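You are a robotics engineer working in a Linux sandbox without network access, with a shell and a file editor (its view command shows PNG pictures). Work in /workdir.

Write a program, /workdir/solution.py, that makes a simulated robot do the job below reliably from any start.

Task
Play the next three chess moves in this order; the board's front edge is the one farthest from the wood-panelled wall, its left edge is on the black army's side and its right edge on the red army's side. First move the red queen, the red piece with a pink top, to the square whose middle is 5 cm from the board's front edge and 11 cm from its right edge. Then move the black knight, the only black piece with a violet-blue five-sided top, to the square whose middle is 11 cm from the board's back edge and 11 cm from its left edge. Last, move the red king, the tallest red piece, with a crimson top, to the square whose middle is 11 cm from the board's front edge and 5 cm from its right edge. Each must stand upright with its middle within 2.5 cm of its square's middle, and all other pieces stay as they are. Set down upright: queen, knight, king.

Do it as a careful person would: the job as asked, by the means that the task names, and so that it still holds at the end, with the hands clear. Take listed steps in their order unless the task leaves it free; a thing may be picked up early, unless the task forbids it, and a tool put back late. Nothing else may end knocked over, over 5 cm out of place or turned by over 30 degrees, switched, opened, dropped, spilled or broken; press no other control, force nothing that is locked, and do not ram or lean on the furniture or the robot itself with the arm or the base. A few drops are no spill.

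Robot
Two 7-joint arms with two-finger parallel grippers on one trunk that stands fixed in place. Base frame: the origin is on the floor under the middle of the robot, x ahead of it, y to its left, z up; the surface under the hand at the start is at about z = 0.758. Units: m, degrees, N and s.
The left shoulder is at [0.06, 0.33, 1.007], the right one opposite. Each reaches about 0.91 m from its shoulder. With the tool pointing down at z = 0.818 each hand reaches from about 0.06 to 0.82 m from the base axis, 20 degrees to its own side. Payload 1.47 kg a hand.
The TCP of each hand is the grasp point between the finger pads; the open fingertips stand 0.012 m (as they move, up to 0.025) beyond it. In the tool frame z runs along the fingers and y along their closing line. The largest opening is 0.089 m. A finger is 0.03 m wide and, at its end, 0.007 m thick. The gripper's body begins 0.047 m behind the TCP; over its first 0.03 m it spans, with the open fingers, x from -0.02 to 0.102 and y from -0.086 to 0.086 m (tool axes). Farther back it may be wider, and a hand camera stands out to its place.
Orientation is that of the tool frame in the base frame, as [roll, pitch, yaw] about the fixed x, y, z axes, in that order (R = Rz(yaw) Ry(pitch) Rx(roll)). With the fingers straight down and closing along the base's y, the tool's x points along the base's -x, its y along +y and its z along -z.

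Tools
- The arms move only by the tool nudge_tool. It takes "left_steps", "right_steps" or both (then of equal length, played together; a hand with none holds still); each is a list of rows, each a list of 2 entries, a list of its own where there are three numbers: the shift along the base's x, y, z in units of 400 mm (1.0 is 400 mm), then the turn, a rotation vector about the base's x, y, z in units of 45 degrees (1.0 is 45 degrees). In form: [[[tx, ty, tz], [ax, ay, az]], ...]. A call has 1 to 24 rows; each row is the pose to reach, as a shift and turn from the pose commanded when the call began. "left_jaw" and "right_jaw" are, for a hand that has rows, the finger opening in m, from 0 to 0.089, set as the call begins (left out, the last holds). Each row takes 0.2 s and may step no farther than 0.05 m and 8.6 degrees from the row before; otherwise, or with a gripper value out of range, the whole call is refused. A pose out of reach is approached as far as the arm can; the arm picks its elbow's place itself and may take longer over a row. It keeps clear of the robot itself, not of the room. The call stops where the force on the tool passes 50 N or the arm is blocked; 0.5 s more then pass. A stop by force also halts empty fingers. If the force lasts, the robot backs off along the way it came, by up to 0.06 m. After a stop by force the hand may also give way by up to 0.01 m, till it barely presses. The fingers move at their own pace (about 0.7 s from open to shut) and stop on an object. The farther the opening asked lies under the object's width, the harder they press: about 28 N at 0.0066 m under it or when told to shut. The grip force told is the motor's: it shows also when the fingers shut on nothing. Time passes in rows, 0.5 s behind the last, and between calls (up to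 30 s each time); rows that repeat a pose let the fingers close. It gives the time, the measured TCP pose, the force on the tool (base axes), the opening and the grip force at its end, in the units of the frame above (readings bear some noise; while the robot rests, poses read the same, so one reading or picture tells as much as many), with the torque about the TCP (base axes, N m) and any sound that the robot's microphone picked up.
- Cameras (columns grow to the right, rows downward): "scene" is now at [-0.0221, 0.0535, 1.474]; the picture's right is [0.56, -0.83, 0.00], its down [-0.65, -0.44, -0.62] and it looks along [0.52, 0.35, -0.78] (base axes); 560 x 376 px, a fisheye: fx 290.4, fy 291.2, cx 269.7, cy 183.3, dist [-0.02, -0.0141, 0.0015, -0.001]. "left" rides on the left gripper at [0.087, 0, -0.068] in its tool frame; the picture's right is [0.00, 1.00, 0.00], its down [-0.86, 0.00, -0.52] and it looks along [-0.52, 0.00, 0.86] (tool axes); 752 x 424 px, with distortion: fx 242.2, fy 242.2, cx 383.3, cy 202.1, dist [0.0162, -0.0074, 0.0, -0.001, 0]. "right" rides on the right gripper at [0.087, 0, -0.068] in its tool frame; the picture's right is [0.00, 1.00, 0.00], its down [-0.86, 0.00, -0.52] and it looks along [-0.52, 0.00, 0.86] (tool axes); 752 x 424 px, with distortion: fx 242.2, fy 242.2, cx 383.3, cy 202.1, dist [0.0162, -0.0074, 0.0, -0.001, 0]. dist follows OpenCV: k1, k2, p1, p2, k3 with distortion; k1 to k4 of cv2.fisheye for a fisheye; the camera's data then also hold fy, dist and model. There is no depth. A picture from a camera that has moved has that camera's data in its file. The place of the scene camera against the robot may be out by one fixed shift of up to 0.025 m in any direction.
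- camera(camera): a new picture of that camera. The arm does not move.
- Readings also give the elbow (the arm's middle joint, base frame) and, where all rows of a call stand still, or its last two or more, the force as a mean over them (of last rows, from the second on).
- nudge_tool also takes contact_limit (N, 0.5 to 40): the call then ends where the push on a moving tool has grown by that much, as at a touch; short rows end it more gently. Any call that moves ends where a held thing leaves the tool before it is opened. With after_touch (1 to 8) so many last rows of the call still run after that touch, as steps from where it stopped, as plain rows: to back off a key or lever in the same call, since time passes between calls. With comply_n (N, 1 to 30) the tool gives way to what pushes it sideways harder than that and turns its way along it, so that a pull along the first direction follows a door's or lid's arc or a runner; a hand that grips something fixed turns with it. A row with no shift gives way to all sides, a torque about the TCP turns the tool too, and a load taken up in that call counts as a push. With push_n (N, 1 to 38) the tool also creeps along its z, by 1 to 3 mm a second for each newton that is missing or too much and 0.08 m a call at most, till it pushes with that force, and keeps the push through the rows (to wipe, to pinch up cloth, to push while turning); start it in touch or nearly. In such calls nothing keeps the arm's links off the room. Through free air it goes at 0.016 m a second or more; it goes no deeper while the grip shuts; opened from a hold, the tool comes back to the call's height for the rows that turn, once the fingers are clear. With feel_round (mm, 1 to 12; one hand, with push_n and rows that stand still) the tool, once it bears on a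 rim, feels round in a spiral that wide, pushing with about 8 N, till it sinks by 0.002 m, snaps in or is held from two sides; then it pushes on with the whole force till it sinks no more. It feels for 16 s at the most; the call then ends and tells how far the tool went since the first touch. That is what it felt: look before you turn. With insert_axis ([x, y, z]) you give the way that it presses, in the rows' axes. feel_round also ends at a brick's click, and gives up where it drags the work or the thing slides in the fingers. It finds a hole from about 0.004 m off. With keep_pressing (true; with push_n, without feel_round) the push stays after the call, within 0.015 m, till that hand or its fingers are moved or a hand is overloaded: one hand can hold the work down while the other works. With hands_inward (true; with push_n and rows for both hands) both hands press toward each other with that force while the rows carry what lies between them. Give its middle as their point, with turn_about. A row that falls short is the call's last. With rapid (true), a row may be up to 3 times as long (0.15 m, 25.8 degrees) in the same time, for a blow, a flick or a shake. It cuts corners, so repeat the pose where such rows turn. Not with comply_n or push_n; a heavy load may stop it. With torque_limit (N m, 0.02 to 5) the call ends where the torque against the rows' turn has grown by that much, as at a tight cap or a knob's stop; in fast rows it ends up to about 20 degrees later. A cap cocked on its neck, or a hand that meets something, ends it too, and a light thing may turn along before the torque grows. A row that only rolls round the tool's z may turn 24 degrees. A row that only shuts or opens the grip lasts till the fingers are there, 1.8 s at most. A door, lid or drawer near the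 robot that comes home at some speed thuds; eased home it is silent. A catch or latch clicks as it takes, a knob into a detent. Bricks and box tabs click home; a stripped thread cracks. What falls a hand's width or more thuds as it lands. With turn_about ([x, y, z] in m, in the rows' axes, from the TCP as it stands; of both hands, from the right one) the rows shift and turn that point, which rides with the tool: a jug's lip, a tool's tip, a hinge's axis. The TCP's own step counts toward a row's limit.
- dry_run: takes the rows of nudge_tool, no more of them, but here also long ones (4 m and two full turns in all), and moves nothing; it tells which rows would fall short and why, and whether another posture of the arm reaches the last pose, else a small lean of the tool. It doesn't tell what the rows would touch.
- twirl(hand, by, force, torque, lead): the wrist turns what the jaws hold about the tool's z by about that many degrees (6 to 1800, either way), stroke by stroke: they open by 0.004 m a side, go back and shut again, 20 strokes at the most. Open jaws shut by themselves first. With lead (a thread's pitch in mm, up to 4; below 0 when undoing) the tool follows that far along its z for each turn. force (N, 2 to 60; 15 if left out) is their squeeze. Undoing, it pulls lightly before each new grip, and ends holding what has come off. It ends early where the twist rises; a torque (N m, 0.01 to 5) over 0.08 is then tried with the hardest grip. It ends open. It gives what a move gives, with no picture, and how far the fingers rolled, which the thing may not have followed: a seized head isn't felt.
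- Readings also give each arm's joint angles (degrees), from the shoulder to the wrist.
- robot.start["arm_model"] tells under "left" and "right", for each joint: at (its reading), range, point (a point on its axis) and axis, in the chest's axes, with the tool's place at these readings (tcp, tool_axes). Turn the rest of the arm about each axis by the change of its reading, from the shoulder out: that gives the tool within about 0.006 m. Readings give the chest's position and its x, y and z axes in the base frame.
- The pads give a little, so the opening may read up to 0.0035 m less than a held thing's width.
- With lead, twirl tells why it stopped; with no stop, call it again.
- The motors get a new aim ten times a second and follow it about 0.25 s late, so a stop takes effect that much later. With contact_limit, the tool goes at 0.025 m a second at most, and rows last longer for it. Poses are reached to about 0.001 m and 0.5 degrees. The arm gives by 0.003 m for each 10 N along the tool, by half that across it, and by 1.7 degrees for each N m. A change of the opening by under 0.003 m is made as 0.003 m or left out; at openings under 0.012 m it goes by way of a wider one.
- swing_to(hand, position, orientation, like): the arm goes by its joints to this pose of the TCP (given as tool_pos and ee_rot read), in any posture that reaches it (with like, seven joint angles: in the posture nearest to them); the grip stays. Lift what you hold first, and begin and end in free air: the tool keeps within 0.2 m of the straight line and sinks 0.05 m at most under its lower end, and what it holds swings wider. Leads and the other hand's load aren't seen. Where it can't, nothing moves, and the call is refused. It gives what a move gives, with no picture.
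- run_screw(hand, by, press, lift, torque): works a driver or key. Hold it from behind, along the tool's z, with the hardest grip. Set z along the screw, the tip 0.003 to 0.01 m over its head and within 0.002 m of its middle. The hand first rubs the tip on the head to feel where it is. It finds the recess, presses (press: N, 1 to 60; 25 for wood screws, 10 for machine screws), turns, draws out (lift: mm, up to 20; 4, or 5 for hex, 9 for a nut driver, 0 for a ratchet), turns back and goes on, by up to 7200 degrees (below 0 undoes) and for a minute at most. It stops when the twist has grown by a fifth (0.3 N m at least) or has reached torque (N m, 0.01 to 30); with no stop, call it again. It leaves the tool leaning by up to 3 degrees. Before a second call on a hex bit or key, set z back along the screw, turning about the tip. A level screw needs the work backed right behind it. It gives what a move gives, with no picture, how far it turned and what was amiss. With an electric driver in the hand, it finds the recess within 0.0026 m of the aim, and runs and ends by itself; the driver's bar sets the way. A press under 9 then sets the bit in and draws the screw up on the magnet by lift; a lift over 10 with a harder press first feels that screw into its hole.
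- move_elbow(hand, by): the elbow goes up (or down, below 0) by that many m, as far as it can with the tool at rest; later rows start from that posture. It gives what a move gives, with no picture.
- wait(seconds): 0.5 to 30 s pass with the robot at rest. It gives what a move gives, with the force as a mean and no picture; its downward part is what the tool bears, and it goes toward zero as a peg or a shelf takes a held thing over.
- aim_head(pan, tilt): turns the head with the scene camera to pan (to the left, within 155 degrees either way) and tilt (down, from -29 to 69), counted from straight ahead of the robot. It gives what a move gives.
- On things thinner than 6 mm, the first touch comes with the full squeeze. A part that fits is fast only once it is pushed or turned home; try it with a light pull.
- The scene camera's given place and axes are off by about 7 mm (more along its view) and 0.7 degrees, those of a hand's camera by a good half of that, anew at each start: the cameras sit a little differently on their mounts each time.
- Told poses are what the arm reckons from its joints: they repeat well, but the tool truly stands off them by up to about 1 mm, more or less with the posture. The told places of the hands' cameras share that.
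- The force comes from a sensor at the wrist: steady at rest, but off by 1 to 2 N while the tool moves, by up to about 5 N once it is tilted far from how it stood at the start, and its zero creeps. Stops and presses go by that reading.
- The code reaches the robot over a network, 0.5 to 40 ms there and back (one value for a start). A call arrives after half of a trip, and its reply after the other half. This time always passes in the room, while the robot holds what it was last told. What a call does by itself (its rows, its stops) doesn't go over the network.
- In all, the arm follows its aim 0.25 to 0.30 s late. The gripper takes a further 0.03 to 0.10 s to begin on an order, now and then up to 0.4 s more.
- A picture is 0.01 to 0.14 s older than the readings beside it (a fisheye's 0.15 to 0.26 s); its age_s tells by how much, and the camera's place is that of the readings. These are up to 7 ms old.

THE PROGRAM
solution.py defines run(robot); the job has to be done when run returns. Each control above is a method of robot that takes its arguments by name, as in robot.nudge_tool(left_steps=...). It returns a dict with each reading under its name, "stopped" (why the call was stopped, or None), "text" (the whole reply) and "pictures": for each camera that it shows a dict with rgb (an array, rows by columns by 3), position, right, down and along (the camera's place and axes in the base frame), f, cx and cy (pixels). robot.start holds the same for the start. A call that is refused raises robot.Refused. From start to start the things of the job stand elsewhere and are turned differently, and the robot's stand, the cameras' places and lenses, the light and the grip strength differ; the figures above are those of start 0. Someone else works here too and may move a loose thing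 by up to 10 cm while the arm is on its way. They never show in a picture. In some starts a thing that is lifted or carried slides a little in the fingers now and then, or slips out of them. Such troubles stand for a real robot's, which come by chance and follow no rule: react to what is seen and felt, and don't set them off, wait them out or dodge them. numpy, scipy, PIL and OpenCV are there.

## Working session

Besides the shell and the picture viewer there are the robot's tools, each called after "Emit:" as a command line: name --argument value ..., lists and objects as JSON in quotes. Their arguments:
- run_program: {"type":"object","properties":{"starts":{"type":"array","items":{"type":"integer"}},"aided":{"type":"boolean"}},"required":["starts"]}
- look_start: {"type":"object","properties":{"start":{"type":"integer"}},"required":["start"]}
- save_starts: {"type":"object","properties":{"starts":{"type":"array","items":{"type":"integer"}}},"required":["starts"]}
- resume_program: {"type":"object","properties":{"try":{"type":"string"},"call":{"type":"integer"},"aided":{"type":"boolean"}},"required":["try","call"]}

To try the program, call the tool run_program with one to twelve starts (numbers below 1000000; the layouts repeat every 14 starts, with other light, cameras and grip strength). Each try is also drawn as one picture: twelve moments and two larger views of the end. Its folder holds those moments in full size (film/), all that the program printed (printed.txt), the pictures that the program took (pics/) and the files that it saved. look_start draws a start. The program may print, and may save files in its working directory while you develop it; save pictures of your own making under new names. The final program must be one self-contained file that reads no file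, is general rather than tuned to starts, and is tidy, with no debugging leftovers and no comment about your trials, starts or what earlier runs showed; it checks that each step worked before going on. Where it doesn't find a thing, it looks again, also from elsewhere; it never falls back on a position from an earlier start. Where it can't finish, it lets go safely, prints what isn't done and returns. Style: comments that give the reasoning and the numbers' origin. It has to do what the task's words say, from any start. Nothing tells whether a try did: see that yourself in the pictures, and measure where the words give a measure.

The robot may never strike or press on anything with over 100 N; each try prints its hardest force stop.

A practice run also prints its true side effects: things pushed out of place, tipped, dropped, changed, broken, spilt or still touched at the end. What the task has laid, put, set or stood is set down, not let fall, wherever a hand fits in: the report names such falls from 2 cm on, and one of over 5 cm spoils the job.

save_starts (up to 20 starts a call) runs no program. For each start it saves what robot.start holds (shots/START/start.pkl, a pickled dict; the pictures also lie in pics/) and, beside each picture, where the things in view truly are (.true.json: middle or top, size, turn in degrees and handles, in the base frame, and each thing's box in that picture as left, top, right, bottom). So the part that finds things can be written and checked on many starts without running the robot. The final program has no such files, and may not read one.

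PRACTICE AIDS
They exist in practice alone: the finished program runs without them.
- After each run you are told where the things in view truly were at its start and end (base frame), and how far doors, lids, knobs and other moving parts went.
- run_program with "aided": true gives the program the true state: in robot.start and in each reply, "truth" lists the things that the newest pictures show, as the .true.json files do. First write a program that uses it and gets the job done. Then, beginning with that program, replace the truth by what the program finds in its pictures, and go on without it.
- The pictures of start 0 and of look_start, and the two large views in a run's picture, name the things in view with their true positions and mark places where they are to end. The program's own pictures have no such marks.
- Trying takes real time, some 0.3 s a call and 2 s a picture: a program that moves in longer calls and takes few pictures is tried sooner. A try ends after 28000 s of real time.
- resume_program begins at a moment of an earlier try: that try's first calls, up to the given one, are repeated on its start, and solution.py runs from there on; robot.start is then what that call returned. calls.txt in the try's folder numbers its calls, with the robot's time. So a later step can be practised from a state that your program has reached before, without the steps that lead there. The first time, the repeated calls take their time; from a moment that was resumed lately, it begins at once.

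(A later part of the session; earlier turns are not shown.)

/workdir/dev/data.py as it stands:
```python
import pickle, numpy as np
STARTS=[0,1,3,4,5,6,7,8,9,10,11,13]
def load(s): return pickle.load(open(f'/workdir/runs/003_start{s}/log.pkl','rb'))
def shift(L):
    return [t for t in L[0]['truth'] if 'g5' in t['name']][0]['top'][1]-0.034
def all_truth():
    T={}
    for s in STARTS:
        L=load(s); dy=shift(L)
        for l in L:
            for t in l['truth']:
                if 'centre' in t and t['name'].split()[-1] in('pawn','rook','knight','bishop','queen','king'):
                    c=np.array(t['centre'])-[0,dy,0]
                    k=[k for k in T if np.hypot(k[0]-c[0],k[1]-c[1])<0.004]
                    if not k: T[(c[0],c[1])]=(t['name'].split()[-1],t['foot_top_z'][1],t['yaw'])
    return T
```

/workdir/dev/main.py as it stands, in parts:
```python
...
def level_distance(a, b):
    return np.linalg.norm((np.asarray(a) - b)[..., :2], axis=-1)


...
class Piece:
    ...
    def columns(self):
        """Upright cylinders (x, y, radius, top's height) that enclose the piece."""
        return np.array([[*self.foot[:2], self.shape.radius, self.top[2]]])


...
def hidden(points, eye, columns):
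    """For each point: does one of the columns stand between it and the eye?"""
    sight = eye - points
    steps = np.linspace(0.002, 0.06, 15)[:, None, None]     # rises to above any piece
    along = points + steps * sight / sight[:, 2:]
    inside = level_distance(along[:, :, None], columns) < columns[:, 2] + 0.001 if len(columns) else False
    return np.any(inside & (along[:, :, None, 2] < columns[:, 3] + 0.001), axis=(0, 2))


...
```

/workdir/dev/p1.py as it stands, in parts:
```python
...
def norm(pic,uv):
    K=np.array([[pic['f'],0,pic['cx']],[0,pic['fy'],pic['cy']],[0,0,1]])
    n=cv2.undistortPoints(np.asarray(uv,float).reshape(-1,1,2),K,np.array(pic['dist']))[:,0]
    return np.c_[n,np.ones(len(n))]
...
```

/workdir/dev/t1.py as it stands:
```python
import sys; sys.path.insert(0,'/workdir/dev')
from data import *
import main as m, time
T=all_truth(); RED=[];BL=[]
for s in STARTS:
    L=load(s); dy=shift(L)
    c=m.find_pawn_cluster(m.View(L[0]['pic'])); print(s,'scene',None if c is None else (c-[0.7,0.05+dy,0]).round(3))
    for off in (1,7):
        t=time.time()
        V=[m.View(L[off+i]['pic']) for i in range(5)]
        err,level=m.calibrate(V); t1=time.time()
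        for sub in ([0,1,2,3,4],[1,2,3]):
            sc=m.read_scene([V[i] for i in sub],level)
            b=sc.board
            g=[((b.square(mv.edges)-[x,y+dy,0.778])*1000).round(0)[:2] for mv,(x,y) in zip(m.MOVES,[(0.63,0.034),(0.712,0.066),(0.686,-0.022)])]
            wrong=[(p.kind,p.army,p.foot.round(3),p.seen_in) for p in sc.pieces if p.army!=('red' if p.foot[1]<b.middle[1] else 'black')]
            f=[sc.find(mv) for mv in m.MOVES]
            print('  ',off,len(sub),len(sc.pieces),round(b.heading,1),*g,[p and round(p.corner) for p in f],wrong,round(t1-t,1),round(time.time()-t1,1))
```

```bash
cd /workdir; python3 - <<'EOF'
s=open('dev/main.py').read()
s=s.replace("return np.linalg.norm((np.asarray(a) - b)[..., :2], axis=-1)","return np.hypot(a[..., 0] - b[..., 0], a[..., 1] - b[..., 1])")
s=s.replace(" < columns[:, 2] + 0.001 if len(columns) else False"," < columns[:, 2] + 0.001")
open('dev/main.py','w').write(s)
EOF
python3 dev/t1.py
```

```text
0 scene [-0.012 -0.007  0.808]
   1 5 31 0.4 [-1.  0.] [1. 1.] [-0.  1.] [28, 31, 18] [('pawn', 'black', array([ 0.657, -0.02 ,  0.776]), [0, 1, 2, 3, 4]), ('knight', 'black', array([ 0.633, -0.053,  0.776]), [0, 1, 2, 3, 4])] 0.7 0.4
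   1 3 31 0.3 [-1.  0.] [1. 1.] [-0.  1.] [28, 13, 16] [('pawn', 'black', array([ 0.657, -0.02 ,  0.776]), [0, 1, 2]), ('knight', 'black', array([ 0.633, -0.053,  0.776]), [0, 1, 2])] 0.7 0.6
   7 5 31 0.3 [-0.  0.] [2. 1.] [0. 1.] [28, 12, 20] [('pawn', 'black', array([ 0.658, -0.02 ,  0.777]), [0, 1, 2, 3, 4]), ('knight', 'black', array([ 0.633, -0.053,  0.777]), [0, 1, 2, 3, 4])] 0.6 0.3
   7 3 31 0.3 [-0.  0.] [2. 1.] [0. 1.] [28, 12, 20] [('pawn', 'red', array([0.655, 0.121, 0.777]), [0, 1, 2]), ('pawn', 'black', array([ 0.658, -0.02 ,  0.777]), [0, 1, 2]), ('knight', 'black', array([ 0.633, -0.053,  0.777]), [0, 1, 2])] 0.6 0.6
1 scene [ 0.028 -0.002  0.808]
   1 5 76 0.1 [0. 0.] [2. 0.] [0. 0.] [29, None, None] [('pawn', 'black', array([ 0.745, -0.127,  0.758]), [0, 1, 3, 4]), ('pawn', 'black', array([ 0.653, -0.128,  0.758]), [0, 1, 3]), ('pawn', 'black', array([ 0.623, -0.129,  0.758]), [0, 1, 3]), ('pawn', '', array([0.651, 0.026, 0.758]), [0, 1, 3]), ('rook', '', array([0.804, 0.065, 0.758]), [0, 3]), ('rook', '', array([ 0.597, -0.162,  0.758]), [0, 1, 3]), ('knight', '', array([ 0.651, -0.   ,  0.758]), [0, 1, 3]), ('bishop', '', array([ 0.654, -0.16 ,  0.758]), [0, 1, 3]), ('bishop', '', array([0.656, 0.054, 0.758]), [0, 1, 3]), ('king', '', array([ 0.684, -0.161,  0.758]), [0, 1, 3]), ('pawn', '', array([ 0.821, -0.132,  0.758]), [2]), ('pawn', '', array([ 0.79 , -0.131,  0.758]), [2]), ('pawn', '', array([ 0.755, -0.133,  0.758]), [2]), ('pawn', '', array([0.817, 0.026, 0.758]), [2]), ('pawn', '', array([ 0.727, -0.102,  0.758]), [2]), ('pawn', '', array([0.789, 0.021, 0.758]), [2]), ('pawn', '', array([ 0.662, -0.133,  0.758]), [2]), ('pawn', '', array([0.752, 0.024, 0.758]), [2]), ('pawn', '', array([0.718, 0.021, 0.758]), [2]), ('pawn', '', array([0.689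, 0.022, 0.758]), [2]), ('pawn', '', array([0.659, 0.023, 0.758]), [2]), ('rook', '', array([ 0.818, -0.166,  0.758]), [2]), ('rook', '', array([0.814, 0.061, 0.758]), [2]), ('rook', '', array([ 0.605, -0.169,  0.758]), [2]), ('knight', '', array([ 0.791, -0.167,  0.758]), [2]), ('knight', '', array([ 0.634, -0.171,  0.758]), [2]), ('knight', '', array([ 0.659, -0.004,  0.758]), [2]), ('bishop', '', array([ 0.758, -0.169,  0.758]), [2]), ('bishop', '', array([ 0.663, -0.167,  0.758]), [2]), ('bishop', '', array([0.749, 0.057, 0.758]), [2]), ('bishop', '', array([0.664, 0.052, 0.758]), [2]), ('queen', '', array([0.723, 0.061, 0.758]), [2]), ('king', '', array([0.695, 0.06 , 0.758]), [2]), ('pawn', '', array([ 0.65 , -0.126,  0.758]), [4]), ('pawn', '', array([0.74 , 0.03 , 0.758]), [4]), ('pawn', '', array([ 0.619, -0.127,  0.758]), [4]), ('pawn', '', array([0.706, 0.028, 0.758]), [4]), ('pawn', '', array([ 0.592, -0.126,  0.758]), [4]), ('pawn', '', array([0.677, 0.028, 0.758]), [4]), ('pawn', '', array([0.648, 0.03 , 0.758]), [4]), ('pawn', '', array([0.618, 0.028, 0.758]), [4]), ('pawn', '', array([0.589, 0.028, 0.758]), [4]), ('rook', '', array([0.801, 0.068, 0.758]), [4]), ('rook', '', array([ 0.593, -0.161,  0.758]), [4]), ('rook', '', array([0.583, 0.059, 0.758]), [4]), ('knight', '', array([ 0.622, -0.162,  0.758]), [4]), ('knight', '', array([0.647, 0.003, 0.758]), [4]), ('bishop', '', array([ 0.65 , -0.159,  0.758]), [4]), ('bishop', '', array([0.736, 0.063, 0.758]), [4]), ('bishop', '', array([0.652, 0.058, 0.758]), [4]), ('queen', '', array([0.71 , 0.068, 0.758]), [4]), ('king', '', array([ 0.68 , -0.16 ,  0.758]), [4]), ('king', '', array([0.682, 0.067, 0.758]), [4])] 0.7 0.4
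   1 3 59 0.2 [ 0. -0.] [2. 0.] [0. 0.] [29, None, 21] [('pawn', 'black', array([ 0.779, -0.124,  0.758]), [0, 2]), ('pawn', 'black', array([ 0.745, -0.126,  0.758]), [0, 2]), ('pawn', '', array([0.651, 0.027, 0.758]), [0, 2]), ('pawn', '', array([0.622, 0.026, 0.758]), [0, 2]), ('pawn', '', array([0.593, 0.026, 0.758]), [0, 2]), ('pawn', 'black', array([ 0.653, -0.126,  0.758]), [0, 2]), ('rook', '', array([0.587, 0.056, 0.758]), [0, 2]), ('rook', 'black', array([ 0.597, -0.161,  0.758]), [0, 2]), ('knight', '', array([0.651, 0.001, 0.758]), [0, 2]), ('bishop', '', array([0.655, 0.056, 0.758]), [0, 2]), ('bishop', 'black', array([ 0.654, -0.159,  0.758]), [0, 2]), ('pawn', '', array([ 0.821, -0.132,  0.758]), [1]), ('pawn', '', array([ 0.79 , -0.131,  0.758]), [1]), ('pawn', '', array([ 0.755, -0.133,  0.758]), [1]), ('pawn', '', array([0.817, 0.026, 0.758]), [1]), ('pawn', '', array([ 0.727, -0.102,  0.758]), [1]), ('pawn', '', array([0.789, 0.021, 0.758]), [1]), ('pawn', '', array([ 0.662, -0.133,  0.758]), [1]), ('pawn', '', array([0.752, 0.024, 0.758]), [1]), ('pawn', '', array([0.718, 0.021, 0.758]), [1]), ('pawn', '', array([0.689, 0.022, 0.758]), [1]), ('pawn', '', array([0.659, 0.023, 0.758]), [1]), ('pawn', '', array([0.629, 0.022, 0.758]), [1]), ('pawn', '', array([0.6  , 0.021, 0.758]), [1]), ('rook', '', array([ 0.818, -0.166,  0.758]), [1]), ('rook', '', array([0.814, 0.061, 0.758]), [1]), ('rook', '', array([ 0.605, -0.169,  0.758]), [1]), ('rook', '', array([0.594, 0.053, 0.758]), [1]), ('knight', '', array([ 0.791, -0.167,  0.758]), [1]), ('knight', '', array([ 0.634, -0.171,  0.758]), [1]), ('knight', '', array([ 0.659, -0.004,  0.758]), [1]), ('bishop', '', array([ 0.758, -0.169,  0.758]), [1]), ('bishop', '', array([ 0.663, -0.167,  0.758]), [1]), ('bishop',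 '', array([0.749, 0.057, 0.758]), [1]), ('queen', '', array([0.723, 0.061, 0.758]), [1]), ('pawn', '', array([0.806, 0.031, 0.758]), [2])] 0.7 0.6
   7 5 31 -0.0 [-1. -0.] [ 1. -0.] [-1. -0.] [29, 12, 18] [('pawn', 'black', array([ 0.657, -0.121,  0.778]), [0, 1, 2, 3, 4]), ('knight', 'black', array([ 0.631, -0.154,  0.778]), [0, 1, 3, 4])] 0.6 0.3
   7 3 31 -0.1 [-1. -0.] [ 1. -0.] [-1. -0.] [29, 12, 19] [('pawn', 'black', array([ 0.657, -0.121,  0.778]), [0, 1, 2]), ('knight', 'black', array([ 0.631, -0.154,  0.778]), [0, 2])] 0.6 0.6
3 scene [-0.004  0.014  0.808]
   1 5 77 -0.0 [-1.  0.] [1. 0.] [-1.  0.] [29, None, 18] [('pawn', 'black', array([ 0.744, -0.027,  0.757]), [0, 1, 3, 4]), ('pawn', 'black', array([ 0.652, -0.027,  0.757]), [0, 1, 3]), ('pawn', '', array([0.651, 0.127, 0.757]), [0, 1, 3]), ('rook', '', array([0.803, 0.164, 0.757]), [0, 3]), ('rook', '', array([ 0.596, -0.062,  0.757]), [0, 1, 3]), ('knight', '', array([0.65 , 0.1  , 0.757]), [0, 1, 3]), ('bishop', 'black', array([ 0.653, -0.06 ,  0.757]), [0, 1, 3]), ('rook', 'black', array([ 0.804, -0.059,  0.757]), [1]), ('pawn', '', array([ 0.82 , -0.031,  0.757]), [2]), ('pawn', '', array([ 0.789, -0.029,  0.757]), [2]), ('pawn', '', array([ 0.755, -0.032,  0.757]), [2]), ('pawn', '', array([0.816, 0.127, 0.757]), [2]), ('pawn', '', array([0.788, 0.122, 0.757]), [2]), ('pawn', '', array([ 0.727, -0.001,  0.757]), [2]), ('pawn', '', array([0.752, 0.125, 0.757]), [2]), ('pawn', '', array([ 0.661, -0.032,  0.757]), [2]), ('pawn', '', array([0.718, 0.123, 0.757]), [2]), ('pawn', '', array([0.689, 0.123, 0.757]), [2]), ('pawn', '', array([0.659, 0.125, 0.757]), [2]), ('rook', '', array([ 0.817, -0.065,  0.757]), [2]), ('rook', '', array([0.814, 0.162, 0.757]), [2]), ('rook', '', array([ 0.604, -0.067,  0.757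]), [2]), ('knight', '', array([ 0.79 , -0.065,  0.757]), [2]), ('knight', '', array([ 0.634, -0.069,  0.757]), [2]), ('knight', '', array([0.659, 0.098, 0.757]), [2]), ('bishop', '', array([ 0.757, -0.067,  0.757]), [2]), ('bishop', '', array([ 0.663, -0.066,  0.757]), [2]), ('bishop', '', array([0.749, 0.158, 0.757]), [2]), ('bishop', '', array([0.664, 0.153, 0.757]), [2]), ('queen', '', array([ 0.726, -0.068,  0.757]), [2]), ('queen', '', array([0.723, 0.162, 0.757]), [2]), ('king', '', array([0.695, 0.161, 0.757]), [2]), ('pawn', '', array([0.739, 0.13 , 0.757]), [4]), ('pawn', '', array([ 0.648, -0.026,  0.757]), [4]), ('pawn', '', array([0.705, 0.128, 0.757]), [4]), ('pawn', '', array([ 0.617, -0.027,  0.757]), [4]), ('pawn', '', array([0.676, 0.128, 0.757]), [4]), ('pawn', '', array([ 0.591, -0.026,  0.757]), [4]), ('pawn', '', array([0.646, 0.13 , 0.757]), [4]), ('pawn', '', array([0.616, 0.128, 0.757]), [4]), ('pawn', '', array([0.587, 0.128, 0.757]), [4]), ('rook', '', array([0.8  , 0.167, 0.757]), [4]), ('rook', '', array([ 0.591, -0.061,  0.757]), [4]), ('rook', '', array([0.581, 0.159, 0.757]), [4]), ('knight', '', array([ 0.62 , -0.063,  0.757]), [4]), ('knight', '', array([0.646, 0.103, 0.757]), [4]), ('bishop', '', array([ 0.649, -0.059,  0.757]), [4]), ('bishop', '', array([0.735, 0.163, 0.757]), [4]), ('bishop', '', array([0.651, 0.159, 0.757]), [4]), ('queen', '', array([0.709, 0.168, 0.757]), [4]), ('king', '', array([ 0.679, -0.06 ,  0.757]), [4]), ('king', '', array([0.68 , 0.167, 0.757]), [4])] 0.7 0.4
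   1 3 31 0.1 [-1. -0.] [ 1. -0.] [-1. -0.] [28, 12, 19] [('knight', 'black', array([ 0.631, -0.054,  0.777]), [0, 1, 2])] 0.7 0.6
   7 5 76 0.1 [-2. -0.] [-0. -0.] [-2. -0.] [28, 31, 20] [('pawn', '', array([0.65 , 0.128, 0.756]), [0, 1, 3]), ('pawn', '', array([ 0.651, -0.026,  0.756]), [0, 1, 3]), ('rook', '', array([ 0.805, -0.059,  0.756]), [0, 1]), ('rook', '', array([0.585, 0.157, 0.756]), [0, 1, 3]), ('rook', 'black', array([ 0.597, -0.06 ,  0.756]), [0, 1, 2, 3]), ('knight', '', array([0.649, 0.102, 0.756]), [0, 1, 3]), ('knight', 'black', array([ 0.625, -0.062,  0.756]), [0, 1, 2, 3]), ('bishop', '', array([0.654, 0.156, 0.756]), [0, 1, 3]), ('bishop', '', array([ 0.652, -0.059,  0.756]), [0, 1, 3]), ('pawn', '', array([0.815, 0.136, 0.756]), [2]), ('pawn', '', array([0.787, 0.131, 0.756]), [2]), ('pawn', '', array([0.75 , 0.134, 0.756]), [2]), ('pawn', '', array([ 0.818, -0.022,  0.756]), [2]), ('pawn', '', array([0.717, 0.132, 0.756]), [2]), ('pawn', '', array([ 0.788, -0.021,  0.756]), [2]), ('pawn', '', array([0.687, 0.132, 0.756]), [2]), ('pawn', '', array([ 0.753, -0.023,  0.756]), [2]), ('pawn', '', array([0.657, 0.134, 0.756]), [2]), ('pawn', '', array([0.725, 0.008, 0.756]), [2]), ('pawn', 'red', array([0.628, 0.132, 0.756]), [2]), ('pawn', '', array([ 0.659, -0.023,  0.756]), [2]), ('rook', '', array([0.813, 0.172, 0.756]), [2]), ('rook', '', array([ 0.816, -0.056,  0.756]), [2]), ('rook', '', array([0.593, 0.163, 0.756]), [2]), ('knight', '', array([ 0.788, -0.056,  0.756]), [2]), ('knight', '', array([0.658, 0.107, 0.756]), [2]), ('bishop', '', array([0.748, 0.167, 0.756]), [2]), ('bishop', '', array([0.663, 0.163, 0.756]), [2]), ('bishop', '', array([ 0.756, -0.057,  0.756]), [2]), ('bishop', 'black', array([ 0.661, -0.056,  0.756]), [2]), ('queen',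 '', array([0.721, 0.172, 0.756]), [2]), ('queen', '', array([ 0.724, -0.058,  0.756]), [2]), ('king', '', array([0.693, 0.171, 0.756]), [2]), ('pawn', '', array([ 0.741, -0.03 ,  0.756]), [4]), ('pawn', '', array([0.646, 0.126, 0.756]), [4]), ('pawn', '', array([0.713, 0.001, 0.756]), [4]), ('pawn', '', array([0.616, 0.125, 0.756]), [4]), ('pawn', '', array([0.587, 0.124, 0.756]), [4]), ('pawn', '', array([ 0.648, -0.03 ,  0.756]), [4]), ('pawn', '', array([ 0.617, -0.031,  0.756]), [4]), ('pawn', '', array([ 0.59 , -0.03 ,  0.756]), [4]), ('rook', '', array([ 0.803, -0.063,  0.756]), [4]), ('rook', '', array([0.581, 0.155, 0.756]), [4]), ('rook', '', array([ 0.59 , -0.065,  0.756]), [4]), ('knight', '', array([ 0.775, -0.063,  0.756]), [4]), ('knight', '', array([0.645, 0.099, 0.756]), [4]), ('knight', '', array([ 0.62 , -0.067,  0.756]), [4]), ('bishop', '', array([0.65 , 0.155, 0.756]), [4]), ('bishop', '', array([ 0.743, -0.065,  0.756]), [4]), ('bishop', '', array([ 0.648, -0.064,  0.756]), [4]), ('queen', '', array([ 0.711, -0.066,  0.756]), [4]), ('king', '', array([ 0.678, -0.065,  0.756]), [4])] 0.6 0.3
   7 3 61 0.0 [-2. -0.] [-0. -0.] [-2. -0.] [29, 12, 20] [('pawn', '', array([0.649, 0.127, 0.756]), [0, 2]), ('pawn', 'black', array([ 0.743, -0.027,  0.756]), [0, 2]), ('pawn', '', array([ 0.651, -0.027,  0.756]), [0, 2]), ('pawn', '', array([ 0.62 , -0.028,  0.756]), [0, 2]), ('pawn', '', array([ 0.594, -0.027,  0.756]), [0, 2]), ('rook', '', array([ 0.805, -0.06 ,  0.756]), [0]), ('rook', '', array([ 0.595, -0.062,  0.756]), [0, 2]), ('knight', '', array([ 0.624, -0.064,  0.756]), [0, 2]), ('bishop', '', array([ 0.652, -0.06 ,  0.756]), [0, 2]), ('pawn', '', array([0.815, 0.136, 0.756]), [1]), ('pawn', '', array([0.787, 0.131, 0.756]), [1]), ('pawn', '', array([0.75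 , 0.134, 0.756]), [1]), ('pawn', '', array([ 0.818, -0.022,  0.756]), [1]), ('pawn', '', array([0.717, 0.132, 0.756]), [1]), ('pawn', '', array([ 0.788, -0.021,  0.756]), [1]), ('pawn', '', array([0.687, 0.132, 0.756]), [1]), ('pawn', '', array([ 0.753, -0.023,  0.756]), [1]), ('pawn', '', array([0.657, 0.134, 0.756]), [1]), ('pawn', '', array([0.725, 0.008, 0.756]), [1]), ('pawn', 'red', array([0.628, 0.132, 0.756]), [1]), ('pawn', '', array([ 0.659, -0.023,  0.756]), [1]), ('pawn', '', array([ 0.628, -0.024,  0.756]), [1]), ('pawn', '', array([ 0.602, -0.023,  0.756]), [1]), ('rook', '', array([0.813, 0.172, 0.756]), [1]), ('rook', '', array([ 0.816, -0.056,  0.756]), [1]), ('rook', '', array([0.593, 0.163, 0.756]), [1]), ('rook', '', array([ 0.603, -0.058,  0.756]), [1]), ('knight', '', array([ 0.788, -0.056,  0.756]), [1]), ('knight', '', array([0.658, 0.107, 0.756]), [1]), ('knight', 'black', array([ 0.632, -0.06 ,  0.756]), [1]), ('bishop', '', array([0.748, 0.167, 0.756]), [1]), ('bishop', '', array([0.663, 0.163, 0.756]), [1]), ('bishop', '', array([ 0.756, -0.057,  0.756]), [1]), ('bishop', 'black', array([ 0.661, -0.056,  0.756]), [1]), ('queen', '', array([0.721, 0.172, 0.756]), [1]), ('queen', 'black', array([ 0.724, -0.058,  0.756]), [1]), ('king', '', array([0.693, 0.171, 0.756]), [1])] 0.6 0.7
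4 scene [ 0.024 -0.011  0.808]
   1 5 31 0.3 [-2. -0.] [-0.  0.] [-2.  0.] [28, 31, 20] [('knight', 'black', array([ 0.631, -0.154,  0.777]), [0, 1, 2, 3, 4])] 0.7 0.3
   1 3 31 0.3 [-2. -0.] [-0.  0.] [-2. -0.] [28, 12, 20] [('pawn', 'red', array([0.653, 0.022, 0.777]), [0, 1, 2])] 0.7 0.6
   7 5 31 -0.5 [-2.  1.] [0. 0.] [-2.  1.] [28, 11, 19] [('pawn', 'black', array([ 0.655, -0.12 ,  0.777]), [0, 1, 2, 3, 4]), ('knight', 'black', array([ 0.63 , -0.153,  0.777]), [0, 1, 2, 3, 4])] 0.6 0.3
   7 3 31 -0.5 [-2.  1.] [0. 0.] [-2.  1.] [28, 11, 20] [('pawn', 'black', array([ 0.655, -0.12 ,  0.777]), [0, 1, 2]), ('knight', 'black', array([ 0.63 , -0.153,  0.777]), [0, 1, 2])] 0.6 0.6
5 scene None
   1 5 49 -0.2 [-1. -1.] [ 1. -1.] [-2. -1.] [None, None, 16] [('pawn', 'black', array([ 0.778, -0.076,  0.758]), [0, 1, 3, 4]), ('pawn', 'black', array([ 0.743, -0.078,  0.758]), [0, 1, 3, 4]), ('pawn', 'black', array([ 0.65 , -0.078,  0.758]), [0, 1, 3]), ('pawn', 'black', array([ 0.62 , -0.079,  0.758]), [0, 1, 3]), ('pawn', 'red', array([0.652, 0.076, 0.758]), [0, 1, 2, 3]), ('knight', '', array([0.651, 0.05 , 0.758]), [0, 1, 3]), ('pawn', '', array([ 0.788, -0.082,  0.758]), [2]), ('pawn', '', array([ 0.754, -0.084,  0.758]), [2]), ('pawn', '', array([ 0.726, -0.053,  0.758]), [2]), ('pawn', '', array([0.718, 0.072, 0.758]), [2]), ('pawn', '', array([0.688, 0.072, 0.758]), [2]), ('rook', '', array([ 0.815, -0.119,  0.758]), [2]), ('knight', '', array([0.658, 0.048, 0.758]), [2]), ('bishop', '', array([ 0.661, -0.117,  0.758]), [2]), ('king', '', array([ 0.691, -0.119,  0.758]), [2]), ('king', '', array([0.694, 0.109, 0.758]), [2]), ('pawn', '', array([0.739, 0.08 , 0.758]), [4]), ('pawn', '', array([ 0.646, -0.077,  0.758]), [4]), ('pawn', '', array([0.705, 0.078, 0.758]), [4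]), ('pawn', '', array([ 0.615, -0.077,  0.758]), [4]), ('pawn', '', array([ 0.588, -0.076,  0.758]), [4]), ('pawn', '', array([0.647, 0.079, 0.758]), [4]), ('bishop', '', array([0.651, 0.108, 0.758]), [4]), ('queen', '', array([0.709, 0.118, 0.758]), [4]), ('king', '', array([ 0.677, -0.112,  0.758]), [4]), ('king', '', array([0.681, 0.116, 0.758]), [4])] 0.9 0.4
< truncated lines 23-45 >
...[0.658, 0.107, 0.758]), [1]), ('knight', 'black', array([ 0.633, -0.059,  0.758]), [1]), ('bishop', '', array([0.748, 0.168, 0.758]), [1]), ('bishop', '', array([0.663, 0.163, 0.758]), [1]), ('bishop', '', array([ 0.756, -0.057,  0.758]), [1]), ('bishop', 'black', array([ 0.662, -0.056,  0.758]), [1]), ('queen', '', array([0.721, 0.173, 0.758]), [1]), ('king', '', array([0.693, 0.172, 0.758]), [1])] 0.7 0.6
10 scene [-0.015  0.014  0.808]
   1 5 78 -0.3 [-1.  1.] [1. 0.] [-1.  0.] [29, None, None] [('pawn', 'black', array([ 0.778, -0.125,  0.758]), [0, 1, 3]), ('pawn', 'black', array([ 0.744, -0.127,  0.758]), [0, 1, 3, 4]), ('pawn', 'black', array([ 0.652, -0.127,  0.758]), [0, 1, 3]), ('pawn', '', array([0.652, 0.027, 0.758]), [0, 1, 3]), ('rook', '', array([0.804, 0.064, 0.758]), [0, 3]), ('rook', '', array([ 0.596, -0.161,  0.758]), [0, 1, 3]), ('knight', '', array([0.651, 0.001, 0.758]), [0, 1, 3]), ('bishop', 'black', array([ 0.653, -0.159,  0.758]), [0, 1, 3]), ('bishop', '', array([0.656, 0.055, 0.758]), [0, 1, 3]), ('king', '', array([ 0.683, -0.161,  0.758]), [0, 1, 3]), ('pawn', '', array([ 0.819, -0.133,  0.758]), [2]), ('pawn', '', array([ 0.788, -0.131,  0.758]), [2]), ('pawn', '', array([ 0.754, -0.134,  0.758]), [2]), ('pawn', '', array([0.817, 0.024, 0.758]), [2]), ('pawn', '', array([ 0.726, -0.102,  0.758]), [2]), ('pawn', '', array([0.789, 0.021, 0.758]), [2]), ('pawn',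 '', array([ 0.66 , -0.133,  0.758]), [2]), ('pawn', '', array([0.752, 0.023, 0.758]), [2]), ('pawn', '', array([0.719, 0.021, 0.758]), [2]), ('pawn', '', array([0.689, 0.022, 0.758]), [2]), ('pawn', '', array([0.659, 0.024, 0.758]), [2]), ('rook', '', array([ 0.816, -0.167,  0.758]), [2]), ('rook', '', array([0.815, 0.06 , 0.758]), [2]), ('rook', '', array([ 0.603, -0.168,  0.758]), [2]), ('knight', '', array([ 0.789, -0.167,  0.758]), [2]), ('knight', '', array([ 0.633, -0.17 ,  0.758]), [2]), ('knight', '', array([ 0.659, -0.003,  0.758]), [2]), ('bishop', '', array([ 0.756, -0.169,  0.758]), [2]), ('bishop', '', array([ 0.662, -0.167,  0.758]), [2]), ('bishop', '', array([0.75 , 0.056, 0.758]), [2]), ('queen', '', array([ 0.724, -0.169,  0.758]), [2]), ('queen', '', array([0.723, 0.061, 0.758]), [2]), ('king', '', array([ 0.692, -0.168,  0.758]), [2]), ('pawn', '', array([ 0.648, -0.125,  0.758]), [4]), ('pawn', '', array([0.74 , 0.03 , 0.758]), [4]), ('pawn', '', array([ 0.618, -0.126,  0.758]), [4]), ('pawn', '', array([0.707, 0.029, 0.758]), [4]), ('pawn', '', array([ 0.591, -0.125,  0.758]), [4]), ('pawn', '', array([0.677, 0.029, 0.758]), [4]), ('pawn', '', array([0.648, 0.031, 0.758]), [4]), ('pawn', '', array([0.618, 0.03 , 0.758]), [4]), ('pawn', '', array([0.589, 0.029, 0.758]), [4]), ('rook', '', array([0.802, 0.068, 0.758]), [4]), ('rook', '', array([ 0.591, -0.159,  0.758]), [4]), ('rook', '', array([0.583, 0.061, 0.758]), [4]), ('knight', '', array([ 0.62 , -0.161,  0.758]), [4]), ('knight', '', array([0.647, 0.004, 0.758]), [4]), ('bishop', '', array([ 0.649, -0.158,  0.758]), [4]), ('bishop', '', array([0.736, 0.064, 0.758]), [4]), ('bishop', '', array([0.652, 0.06 , 0.758]), [4]), ('queen', '', array([0.71 , 0.068, 0.758]), [4]), ('king', '', array([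 0.679, -0.16 ,  0.758]), [4]), ('king', '', array([0.682, 0.068, 0.758]), [4])] 0.7 0.3
   1 3 61 -0.2 [-1.  1.] [2. 0.] [-1.  0.] [30, None, 17] [('pawn', 'black', array([ 0.778, -0.124,  0.758]), [0, 2]), ('pawn', 'black', array([ 0.744, -0.126,  0.758]), [0, 2]), ('pawn', '', array([0.651, 0.028, 0.758]), [0, 2]), ('pawn', '', array([0.622, 0.027, 0.758]), [0, 2]), ('pawn', '', array([0.593, 0.027, 0.758]), [0, 2]), ('pawn', 'black', array([ 0.652, -0.126,  0.758]), [0, 2]), ('rook', '', array([0.587, 0.058, 0.758]), [0, 2]), ('rook', 'black', array([ 0.596, -0.16 ,  0.758]), [0, 2]), ('knight', '', array([0.651, 0.002, 0.758]), [0, 2]), ('bishop', '', array([0.656, 0.057, 0.758]), [0, 2]), ('pawn', '', array([ 0.819, -0.133,  0.758]), [1]), ('pawn', '', array([ 0.788, -0.131,  0.758]), [1]), ('pawn', '', array([ 0.754, -0.134,  0.758]), [1]), ('pawn', '', array([0.817, 0.024, 0.758]), [1]), ('pawn', '', array([ 0.726, -0.102,  0.758]), [1]), ('pawn', '', array([0.789, 0.021, 0.758]), [1]), ('pawn', '', array([ 0.66 , -0.133,  0.758]), [1]), ('pawn', '', array([0.752, 0.023, 0.758]), [1]), ('pawn', '', array([0.719, 0.021, 0.758]), [1]), ('pawn', '', array([0.659, 0.024, 0.758]), [1]), ('pawn', '', array([0.63 , 0.022, 0.758]), [1]), ('pawn', '', array([0.6  , 0.022, 0.758]), [1]), ('rook', '', array([ 0.816, -0.167,  0.758]), [1]), ('rook', '', array([0.815, 0.06 , 0.758]), [1]), ('rook', '', array([ 0.603, -0.168,  0.758]), [1]), ('rook', '', array([0.595, 0.053, 0.758]), [1]), ('knight', '', array([ 0.789, -0.167,  0.758]), [1]), ('knight', '', array([ 0.633, -0.17 ,  0.758]), [1]), ('knight', '', array([ 0.659, -0.003,  0.758]), [1]), ('bishop', '', array([ 0.756, -0.169,  0.758]), [1]), ('bishop', '', array([ 0.662, -0.167,  0.758]), [1]), ('bishop', '', array([0.75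 , 0.056, 0.758]), [1]), ('queen', '', array([ 0.724, -0.169,  0.758]), [1]), ('king', '', array([ 0.692, -0.168,  0.758]), [1]), ('pawn', '', array([0.806, 0.03 , 0.758]), [2])] 0.7 0.6
   7 5 77 0.3 [-2.  1.] [-0.  1.] [-2.  1.] [28, None, 18] [('pawn', 'black', array([ 0.808, -0.126,  0.757]), [0, 1, 4]), ('pawn', 'black', array([ 0.744, -0.125,  0.757]), [0, 1, 3]), ('pawn', '', array([ 0.717, -0.094,  0.757]), [0, 1, 3]), ('pawn', '', array([0.649, 0.029, 0.757]), [0, 1, 3]), ('pawn', '', array([ 0.652, -0.125,  0.757]), [0, 1, 3]), ('pawn', 'black', array([ 0.597, -0.125,  0.757]), [0, 1, 2, 3]), ('rook', '', array([0.585, 0.057, 0.757]), [0, 1, 3]), ('knight', '', array([0.649, 0.002, 0.757]), [0, 1, 3]), ('bishop', 'black', array([ 0.746, -0.158,  0.757]), [0, 1, 3]), ('pawn', '', array([0.815, 0.036, 0.757]), [2]), ('pawn', '', array([0.787, 0.032, 0.757]), [2]), ('pawn', '', array([ 0.819, -0.121,  0.757]), [2]), ('pawn', '', array([0.75 , 0.034, 0.757]), [2]), ('pawn', '', array([ 0.789, -0.12 ,  0.757]), [2]), ('pawn', '', array([0.717, 0.032, 0.757]), [2]), ('pawn', '', array([0.687, 0.033, 0.757]), [2]), ('pawn', '', array([ 0.754, -0.122,  0.757]), [2]), ('pawn', '', array([ 0.726, -0.091,  0.757]), [2]), ('pawn', '', array([0.658, 0.034, 0.757]), [2]), ('pawn', 'red', array([0.628, 0.032, 0.757]), [2]), ('pawn', '', array([ 0.661, -0.123,  0.757]), [2]), ('rook', '', array([0.812, 0.072, 0.757]), [2]), ('rook', '', array([ 0.817, -0.154,  0.757]), [2]), ('rook', '', array([0.593, 0.063, 0.757]), [2]), ('knight', '', array([ 0.79 , -0.155,  0.757]), [2]), ('knight', '', array([0.658, 0.007, 0.757]), [2]), ('bishop', '', array([0.748, 0.068, 0.757]), [2]), ('bishop', '', array([0.663, 0.063, 0.757]), [2]), ('bishop', '', array([ 0.757, -0.156,  0.757]), [2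]), ('queen', '', array([0.721, 0.072, 0.757]), [2]), ('queen', '', array([ 0.726, -0.157,  0.757]), [2]), ('king', '', array([0.694, 0.071, 0.757]), [2]), ('king', '', array([ 0.693, -0.157,  0.757]), [2]), ('pawn', '', array([0.674, 0.026, 0.757]), [4]), ('pawn', '', array([ 0.741, -0.128,  0.757]), [4]), ('pawn', '', array([ 0.713, -0.097,  0.757]), [4]), ('pawn', '', array([0.645, 0.027, 0.757]), [4]), ('pawn', '', array([0.615, 0.026, 0.757]), [4]), ('pawn', '', array([0.586, 0.025, 0.757]), [4]), ('pawn', '', array([ 0.648, -0.128,  0.757]), [4]), ('pawn', '', array([ 0.617, -0.129,  0.757]), [4]), ('pawn', '', array([ 0.59 , -0.128,  0.757]), [4]), ('rook', '', array([0.58 , 0.057, 0.757]), [4]), ('rook', '', array([ 0.591, -0.163,  0.757]), [4]), ('knight', '', array([ 0.775, -0.16 ,  0.757]), [4]), ('knight', '', array([0.645, 0.001, 0.757]), [4]), ('knight', '', array([ 0.62 , -0.165,  0.757]), [4]), ('bishop', '', array([0.65 , 0.056, 0.757]), [4]), ('bishop', '', array([ 0.743, -0.162,  0.757]), [4]), ('bishop', '', array([ 0.649, -0.162,  0.757]), [4]), ('queen', '', array([ 0.711, -0.163,  0.757]), [4]), ('king', '', array([0.679, 0.064, 0.757]), [4]), ('king', '', array([ 0.679, -0.163,  0.757]), [4])] 0.6 0.3
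   7 3 31 0.4 [-2.  0.] [0. 1.] [-1.  1.] [28, 12, 18] [('pawn', 'black', array([ 0.656, -0.12 ,  0.777]), [0, 1, 2])] 0.6 0.6
11 scene [0.029 0.008 0.808]
   1 5 31 0.5 [-1. -0.] [1. 0.] [-0.  0.] [29, 12, 19] [('pawn', 'black', array([ 0.657, -0.07 ,  0.777]), [0, 1, 2, 3, 4])] 0.7 0.3
   1 3 31 0.5 [-1. -0.] [1. 0.] [-0.  0.] [29, 12, 18] [] 0.7 0.6
   7 5 31 -0.2 [-2.  0.] [0. 0.] [-2.  0.] [28, 11, 18] [('pawn', 'black', array([ 0.655, -0.071,  0.777]), [0, 1, 2, 3, 4]), ('knight', 'black', array([ 0.63 , -0.103,  0.777]), [0, 1, 2, 3, 4])] 0.6 0.3
   7 3 31 -0.2 [-2.  0.] [0. 0.] [-2.  0.] [28, 11, 18] [('pawn', 'black', array([ 0.655, -0.071,  0.777]), [0, 1, 2]), ('knight', 'black', array([ 0.63 , -0.103,  0.777]), [0, 1, 2])] 0.6 0.5
13 scene [0.015 0.007 0.808]
   1 5 77 0.4 [-1. -1.] [ 1. -0.] [-1. -0.] [29, None, None] [('pawn', 'black', array([ 0.744, -0.076,  0.758]), [0, 1, 3, 4]), ('pawn', 'black', array([ 0.653, -0.077,  0.758]), [0, 1, 3]), ('pawn', '', array([0.65 , 0.076, 0.758]), [0, 1, 3]), ('rook', '', array([ 0.597, -0.112,  0.758]), [0, 1, 3]), ('knight', '', array([ 0.626, -0.113,  0.758]), [0, 1, 3]), ('knight', '', array([0.65 , 0.05 , 0.758]), [0, 1, 3]), ('bishop', '', array([ 0.654, -0.11 ,  0.758]), [0, 1, 3]), ('king', '', array([ 0.683, -0.11 ,  0.758]), [0, 1, 3]), ('pawn', '', array([ 0.82 , -0.081,  0.758]), [2]), ('pawn', '', array([ 0.789, -0.079,  0.758]), [2]), ('pawn', '', array([ 0.755, -0.082,  0.758]), [2]), ('pawn', '', array([0.815, 0.077, 0.758]), [2]), ('pawn', '', array([0.787, 0.072, 0.758]), [2]), ('pawn', '', array([ 0.727, -0.051,  0.758]), [2]), ('pawn', '', array([0.751, 0.074, 0.758]), [2]), ('pawn', '', array([ 0.662, -0.083,  0.758]), [2]), ('pawn', '', array([0.718, 0.072, 0.758]), [2]), ('pawn', '', array([0.688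, 0.072, 0.758]), [2]), ('pawn', '', array([0.659, 0.074, 0.758]), [2]), ('rook', '', array([ 0.817, -0.114,  0.758]), [2]), ('rook', '', array([0.812, 0.112, 0.758]), [2]), ('rook', '', array([ 0.605, -0.118,  0.758]), [2]), ('knight', '', array([ 0.79 , -0.115,  0.758]), [2]), ('knight', '', array([ 0.635, -0.12 ,  0.758]), [2]), ('knight', '', array([0.659, 0.047, 0.758]), [2]), ('bishop', '', array([ 0.758, -0.117,  0.758]), [2]), ('bishop', '', array([ 0.663, -0.117,  0.758]), [2]), ('bishop', '', array([0.748, 0.107, 0.758]), [2]), ('bishop', '', array([0.664, 0.102, 0.758]), [2]), ('queen', '', array([ 0.726, -0.118,  0.758]), [2]), ('queen', '', array([0.722, 0.111, 0.758]), [2]), ('king', '', array([ 0.694, -0.118,  0.758]), [2]), ('king', '', array([0.694, 0.11 , 0.758]), [2]), ('pawn', '', array([0.738, 0.08 , 0.758]), [4]), ('pawn', '', array([ 0.649, -0.076,  0.758]), [4]), ('pawn', '', array([0.705, 0.078, 0.758]), [4]), ('pawn', '', array([ 0.619, -0.077,  0.758]), [4]), ('pawn', '', array([0.675, 0.078, 0.758]), [4]), ('pawn', '', array([ 0.592, -0.076,  0.758]), [4]), ('pawn', '', array([0.646, 0.079, 0.758]), [4]), ('pawn', '', array([0.617, 0.077, 0.758]), [4]), ('pawn', '', array([0.588, 0.077, 0.758]), [4]), ('rook', '', array([ 0.593, -0.111,  0.758]), [4]), ('rook', '', array([0.582, 0.108, 0.758]), [4]), ('knight', '', array([ 0.622, -0.113,  0.758]), [4]), ('knight', '', array([0.646, 0.053, 0.758]), [4]), ('bishop', '', array([ 0.65 , -0.109,  0.758]), [4]), ('bishop', '', array([0.734, 0.113, 0.758]), [4]), ('bishop', '', array([0.651, 0.108, 0.758]), [4]), ('queen', '', array([0.708, 0.117, 0.758]), [4]), ('king', '', array([ 0.68 , -0.11 ,  0.758]), [4]), ('king', '', array([0.68 , 0.116, 0.758]), [4])] 0.7 0.3
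   1 3 61 0.4 [-1. -1.] [ 1. -0.] [-1. -0.] [28, None, 19] [('pawn', 'black', array([ 0.778, -0.073,  0.758]), [0, 2]), ('pawn', 'black', array([ 0.744, -0.076,  0.758]), [0, 2]), ('pawn', '', array([0.65 , 0.077, 0.758]), [0, 2]), ('pawn', '', array([0.62 , 0.075, 0.758]), [0, 2]), ('pawn', '', array([0.592, 0.075, 0.758]), [0, 2]), ('pawn', 'black', array([ 0.652, -0.077,  0.758]), [0, 2]), ('rook', '', array([0.586, 0.105, 0.758]), [0, 2]), ('knight', '', array([0.649, 0.051, 0.758]), [0, 2]), ('bishop', '', array([0.654, 0.105, 0.758]), [0, 2]), ('pawn', '', array([ 0.82 , -0.081,  0.758]), [1]), ('pawn', '', array([ 0.789, -0.079,  0.758]), [1]), ('pawn', '', array([ 0.755, -0.082,  0.758]), [1]), ('pawn', '', array([0.815, 0.077, 0.758]), [1]), ('pawn', '', array([0.787, 0.072, 0.758]), [1]), ('pawn', '', array([ 0.727, -0.051,  0.758]), [1]), ('pawn', '', array([0.751, 0.074, 0.758]), [1]), ('pawn', '', array([ 0.662, -0.083,  0.758]), [1]), ('pawn', '', array([0.718, 0.072, 0.758]), [1]), ('pawn', '', array([0.688, 0.072, 0.758]), [1]), ('pawn', '', array([0.659, 0.074, 0.758]), [1]), ('pawn', '', array([0.629, 0.072, 0.758]), [1]), ('pawn', '', array([0.6  , 0.071, 0.758]), [1]), ('rook', '', array([ 0.817, -0.114,  0.758]), [1]), ('rook', '', array([0.812, 0.112, 0.758]), [1]), ('rook', '', array([ 0.605, -0.118,  0.758]), [1]), ('rook', '', array([0.594, 0.102, 0.758]), [1]), ('knight', '', array([ 0.79 , -0.115,  0.758]), [1]), ('knight', '', array([ 0.635, -0.12 ,  0.758]), [1]), ('knight', '', array([0.659, 0.047, 0.758]), [1]), ('bishop', '', array([ 0.758, -0.117,  0.758]), [1]), ('bishop', '', array([ 0.663, -0.117,  0.758]), [1]), ('bishop', '', array([0.748, 0.107, 0.758]), [1]), ('queen', '', array([ 0.726, -0.118,  0.758]), [1]), ('queen', '', array([0.722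, 0.111, 0.758]), [1]), ('king', '', array([ 0.694, -0.118,  0.758]), [1]), ('pawn', '', array([0.804, 0.081, 0.758]), [2])] 0.7 0.6
   7 5 31 0.4 [-2. -1.] [ 0. -1.] [-1. -1.] [29, 12, 19] [('pawn', 'black', array([ 0.656, -0.071,  0.777]), [0, 1, 2, 3, 4]), ('knight', 'black', array([ 0.632, -0.104,  0.777]), [0, 1, 2, 3, 4])] 0.7 0.3
   7 3 31 0.4 [-2. -1.] [ 0. -0.] [-1. -1.] [29, 12, 19] [('pawn', 'black', array([ 0.656, -0.071,  0.777]), [0, 1, 2]), ('knight', 'black', array([ 0.632, -0.104,  0.777]), [0, 1, 2])] 0.7 0.6
```

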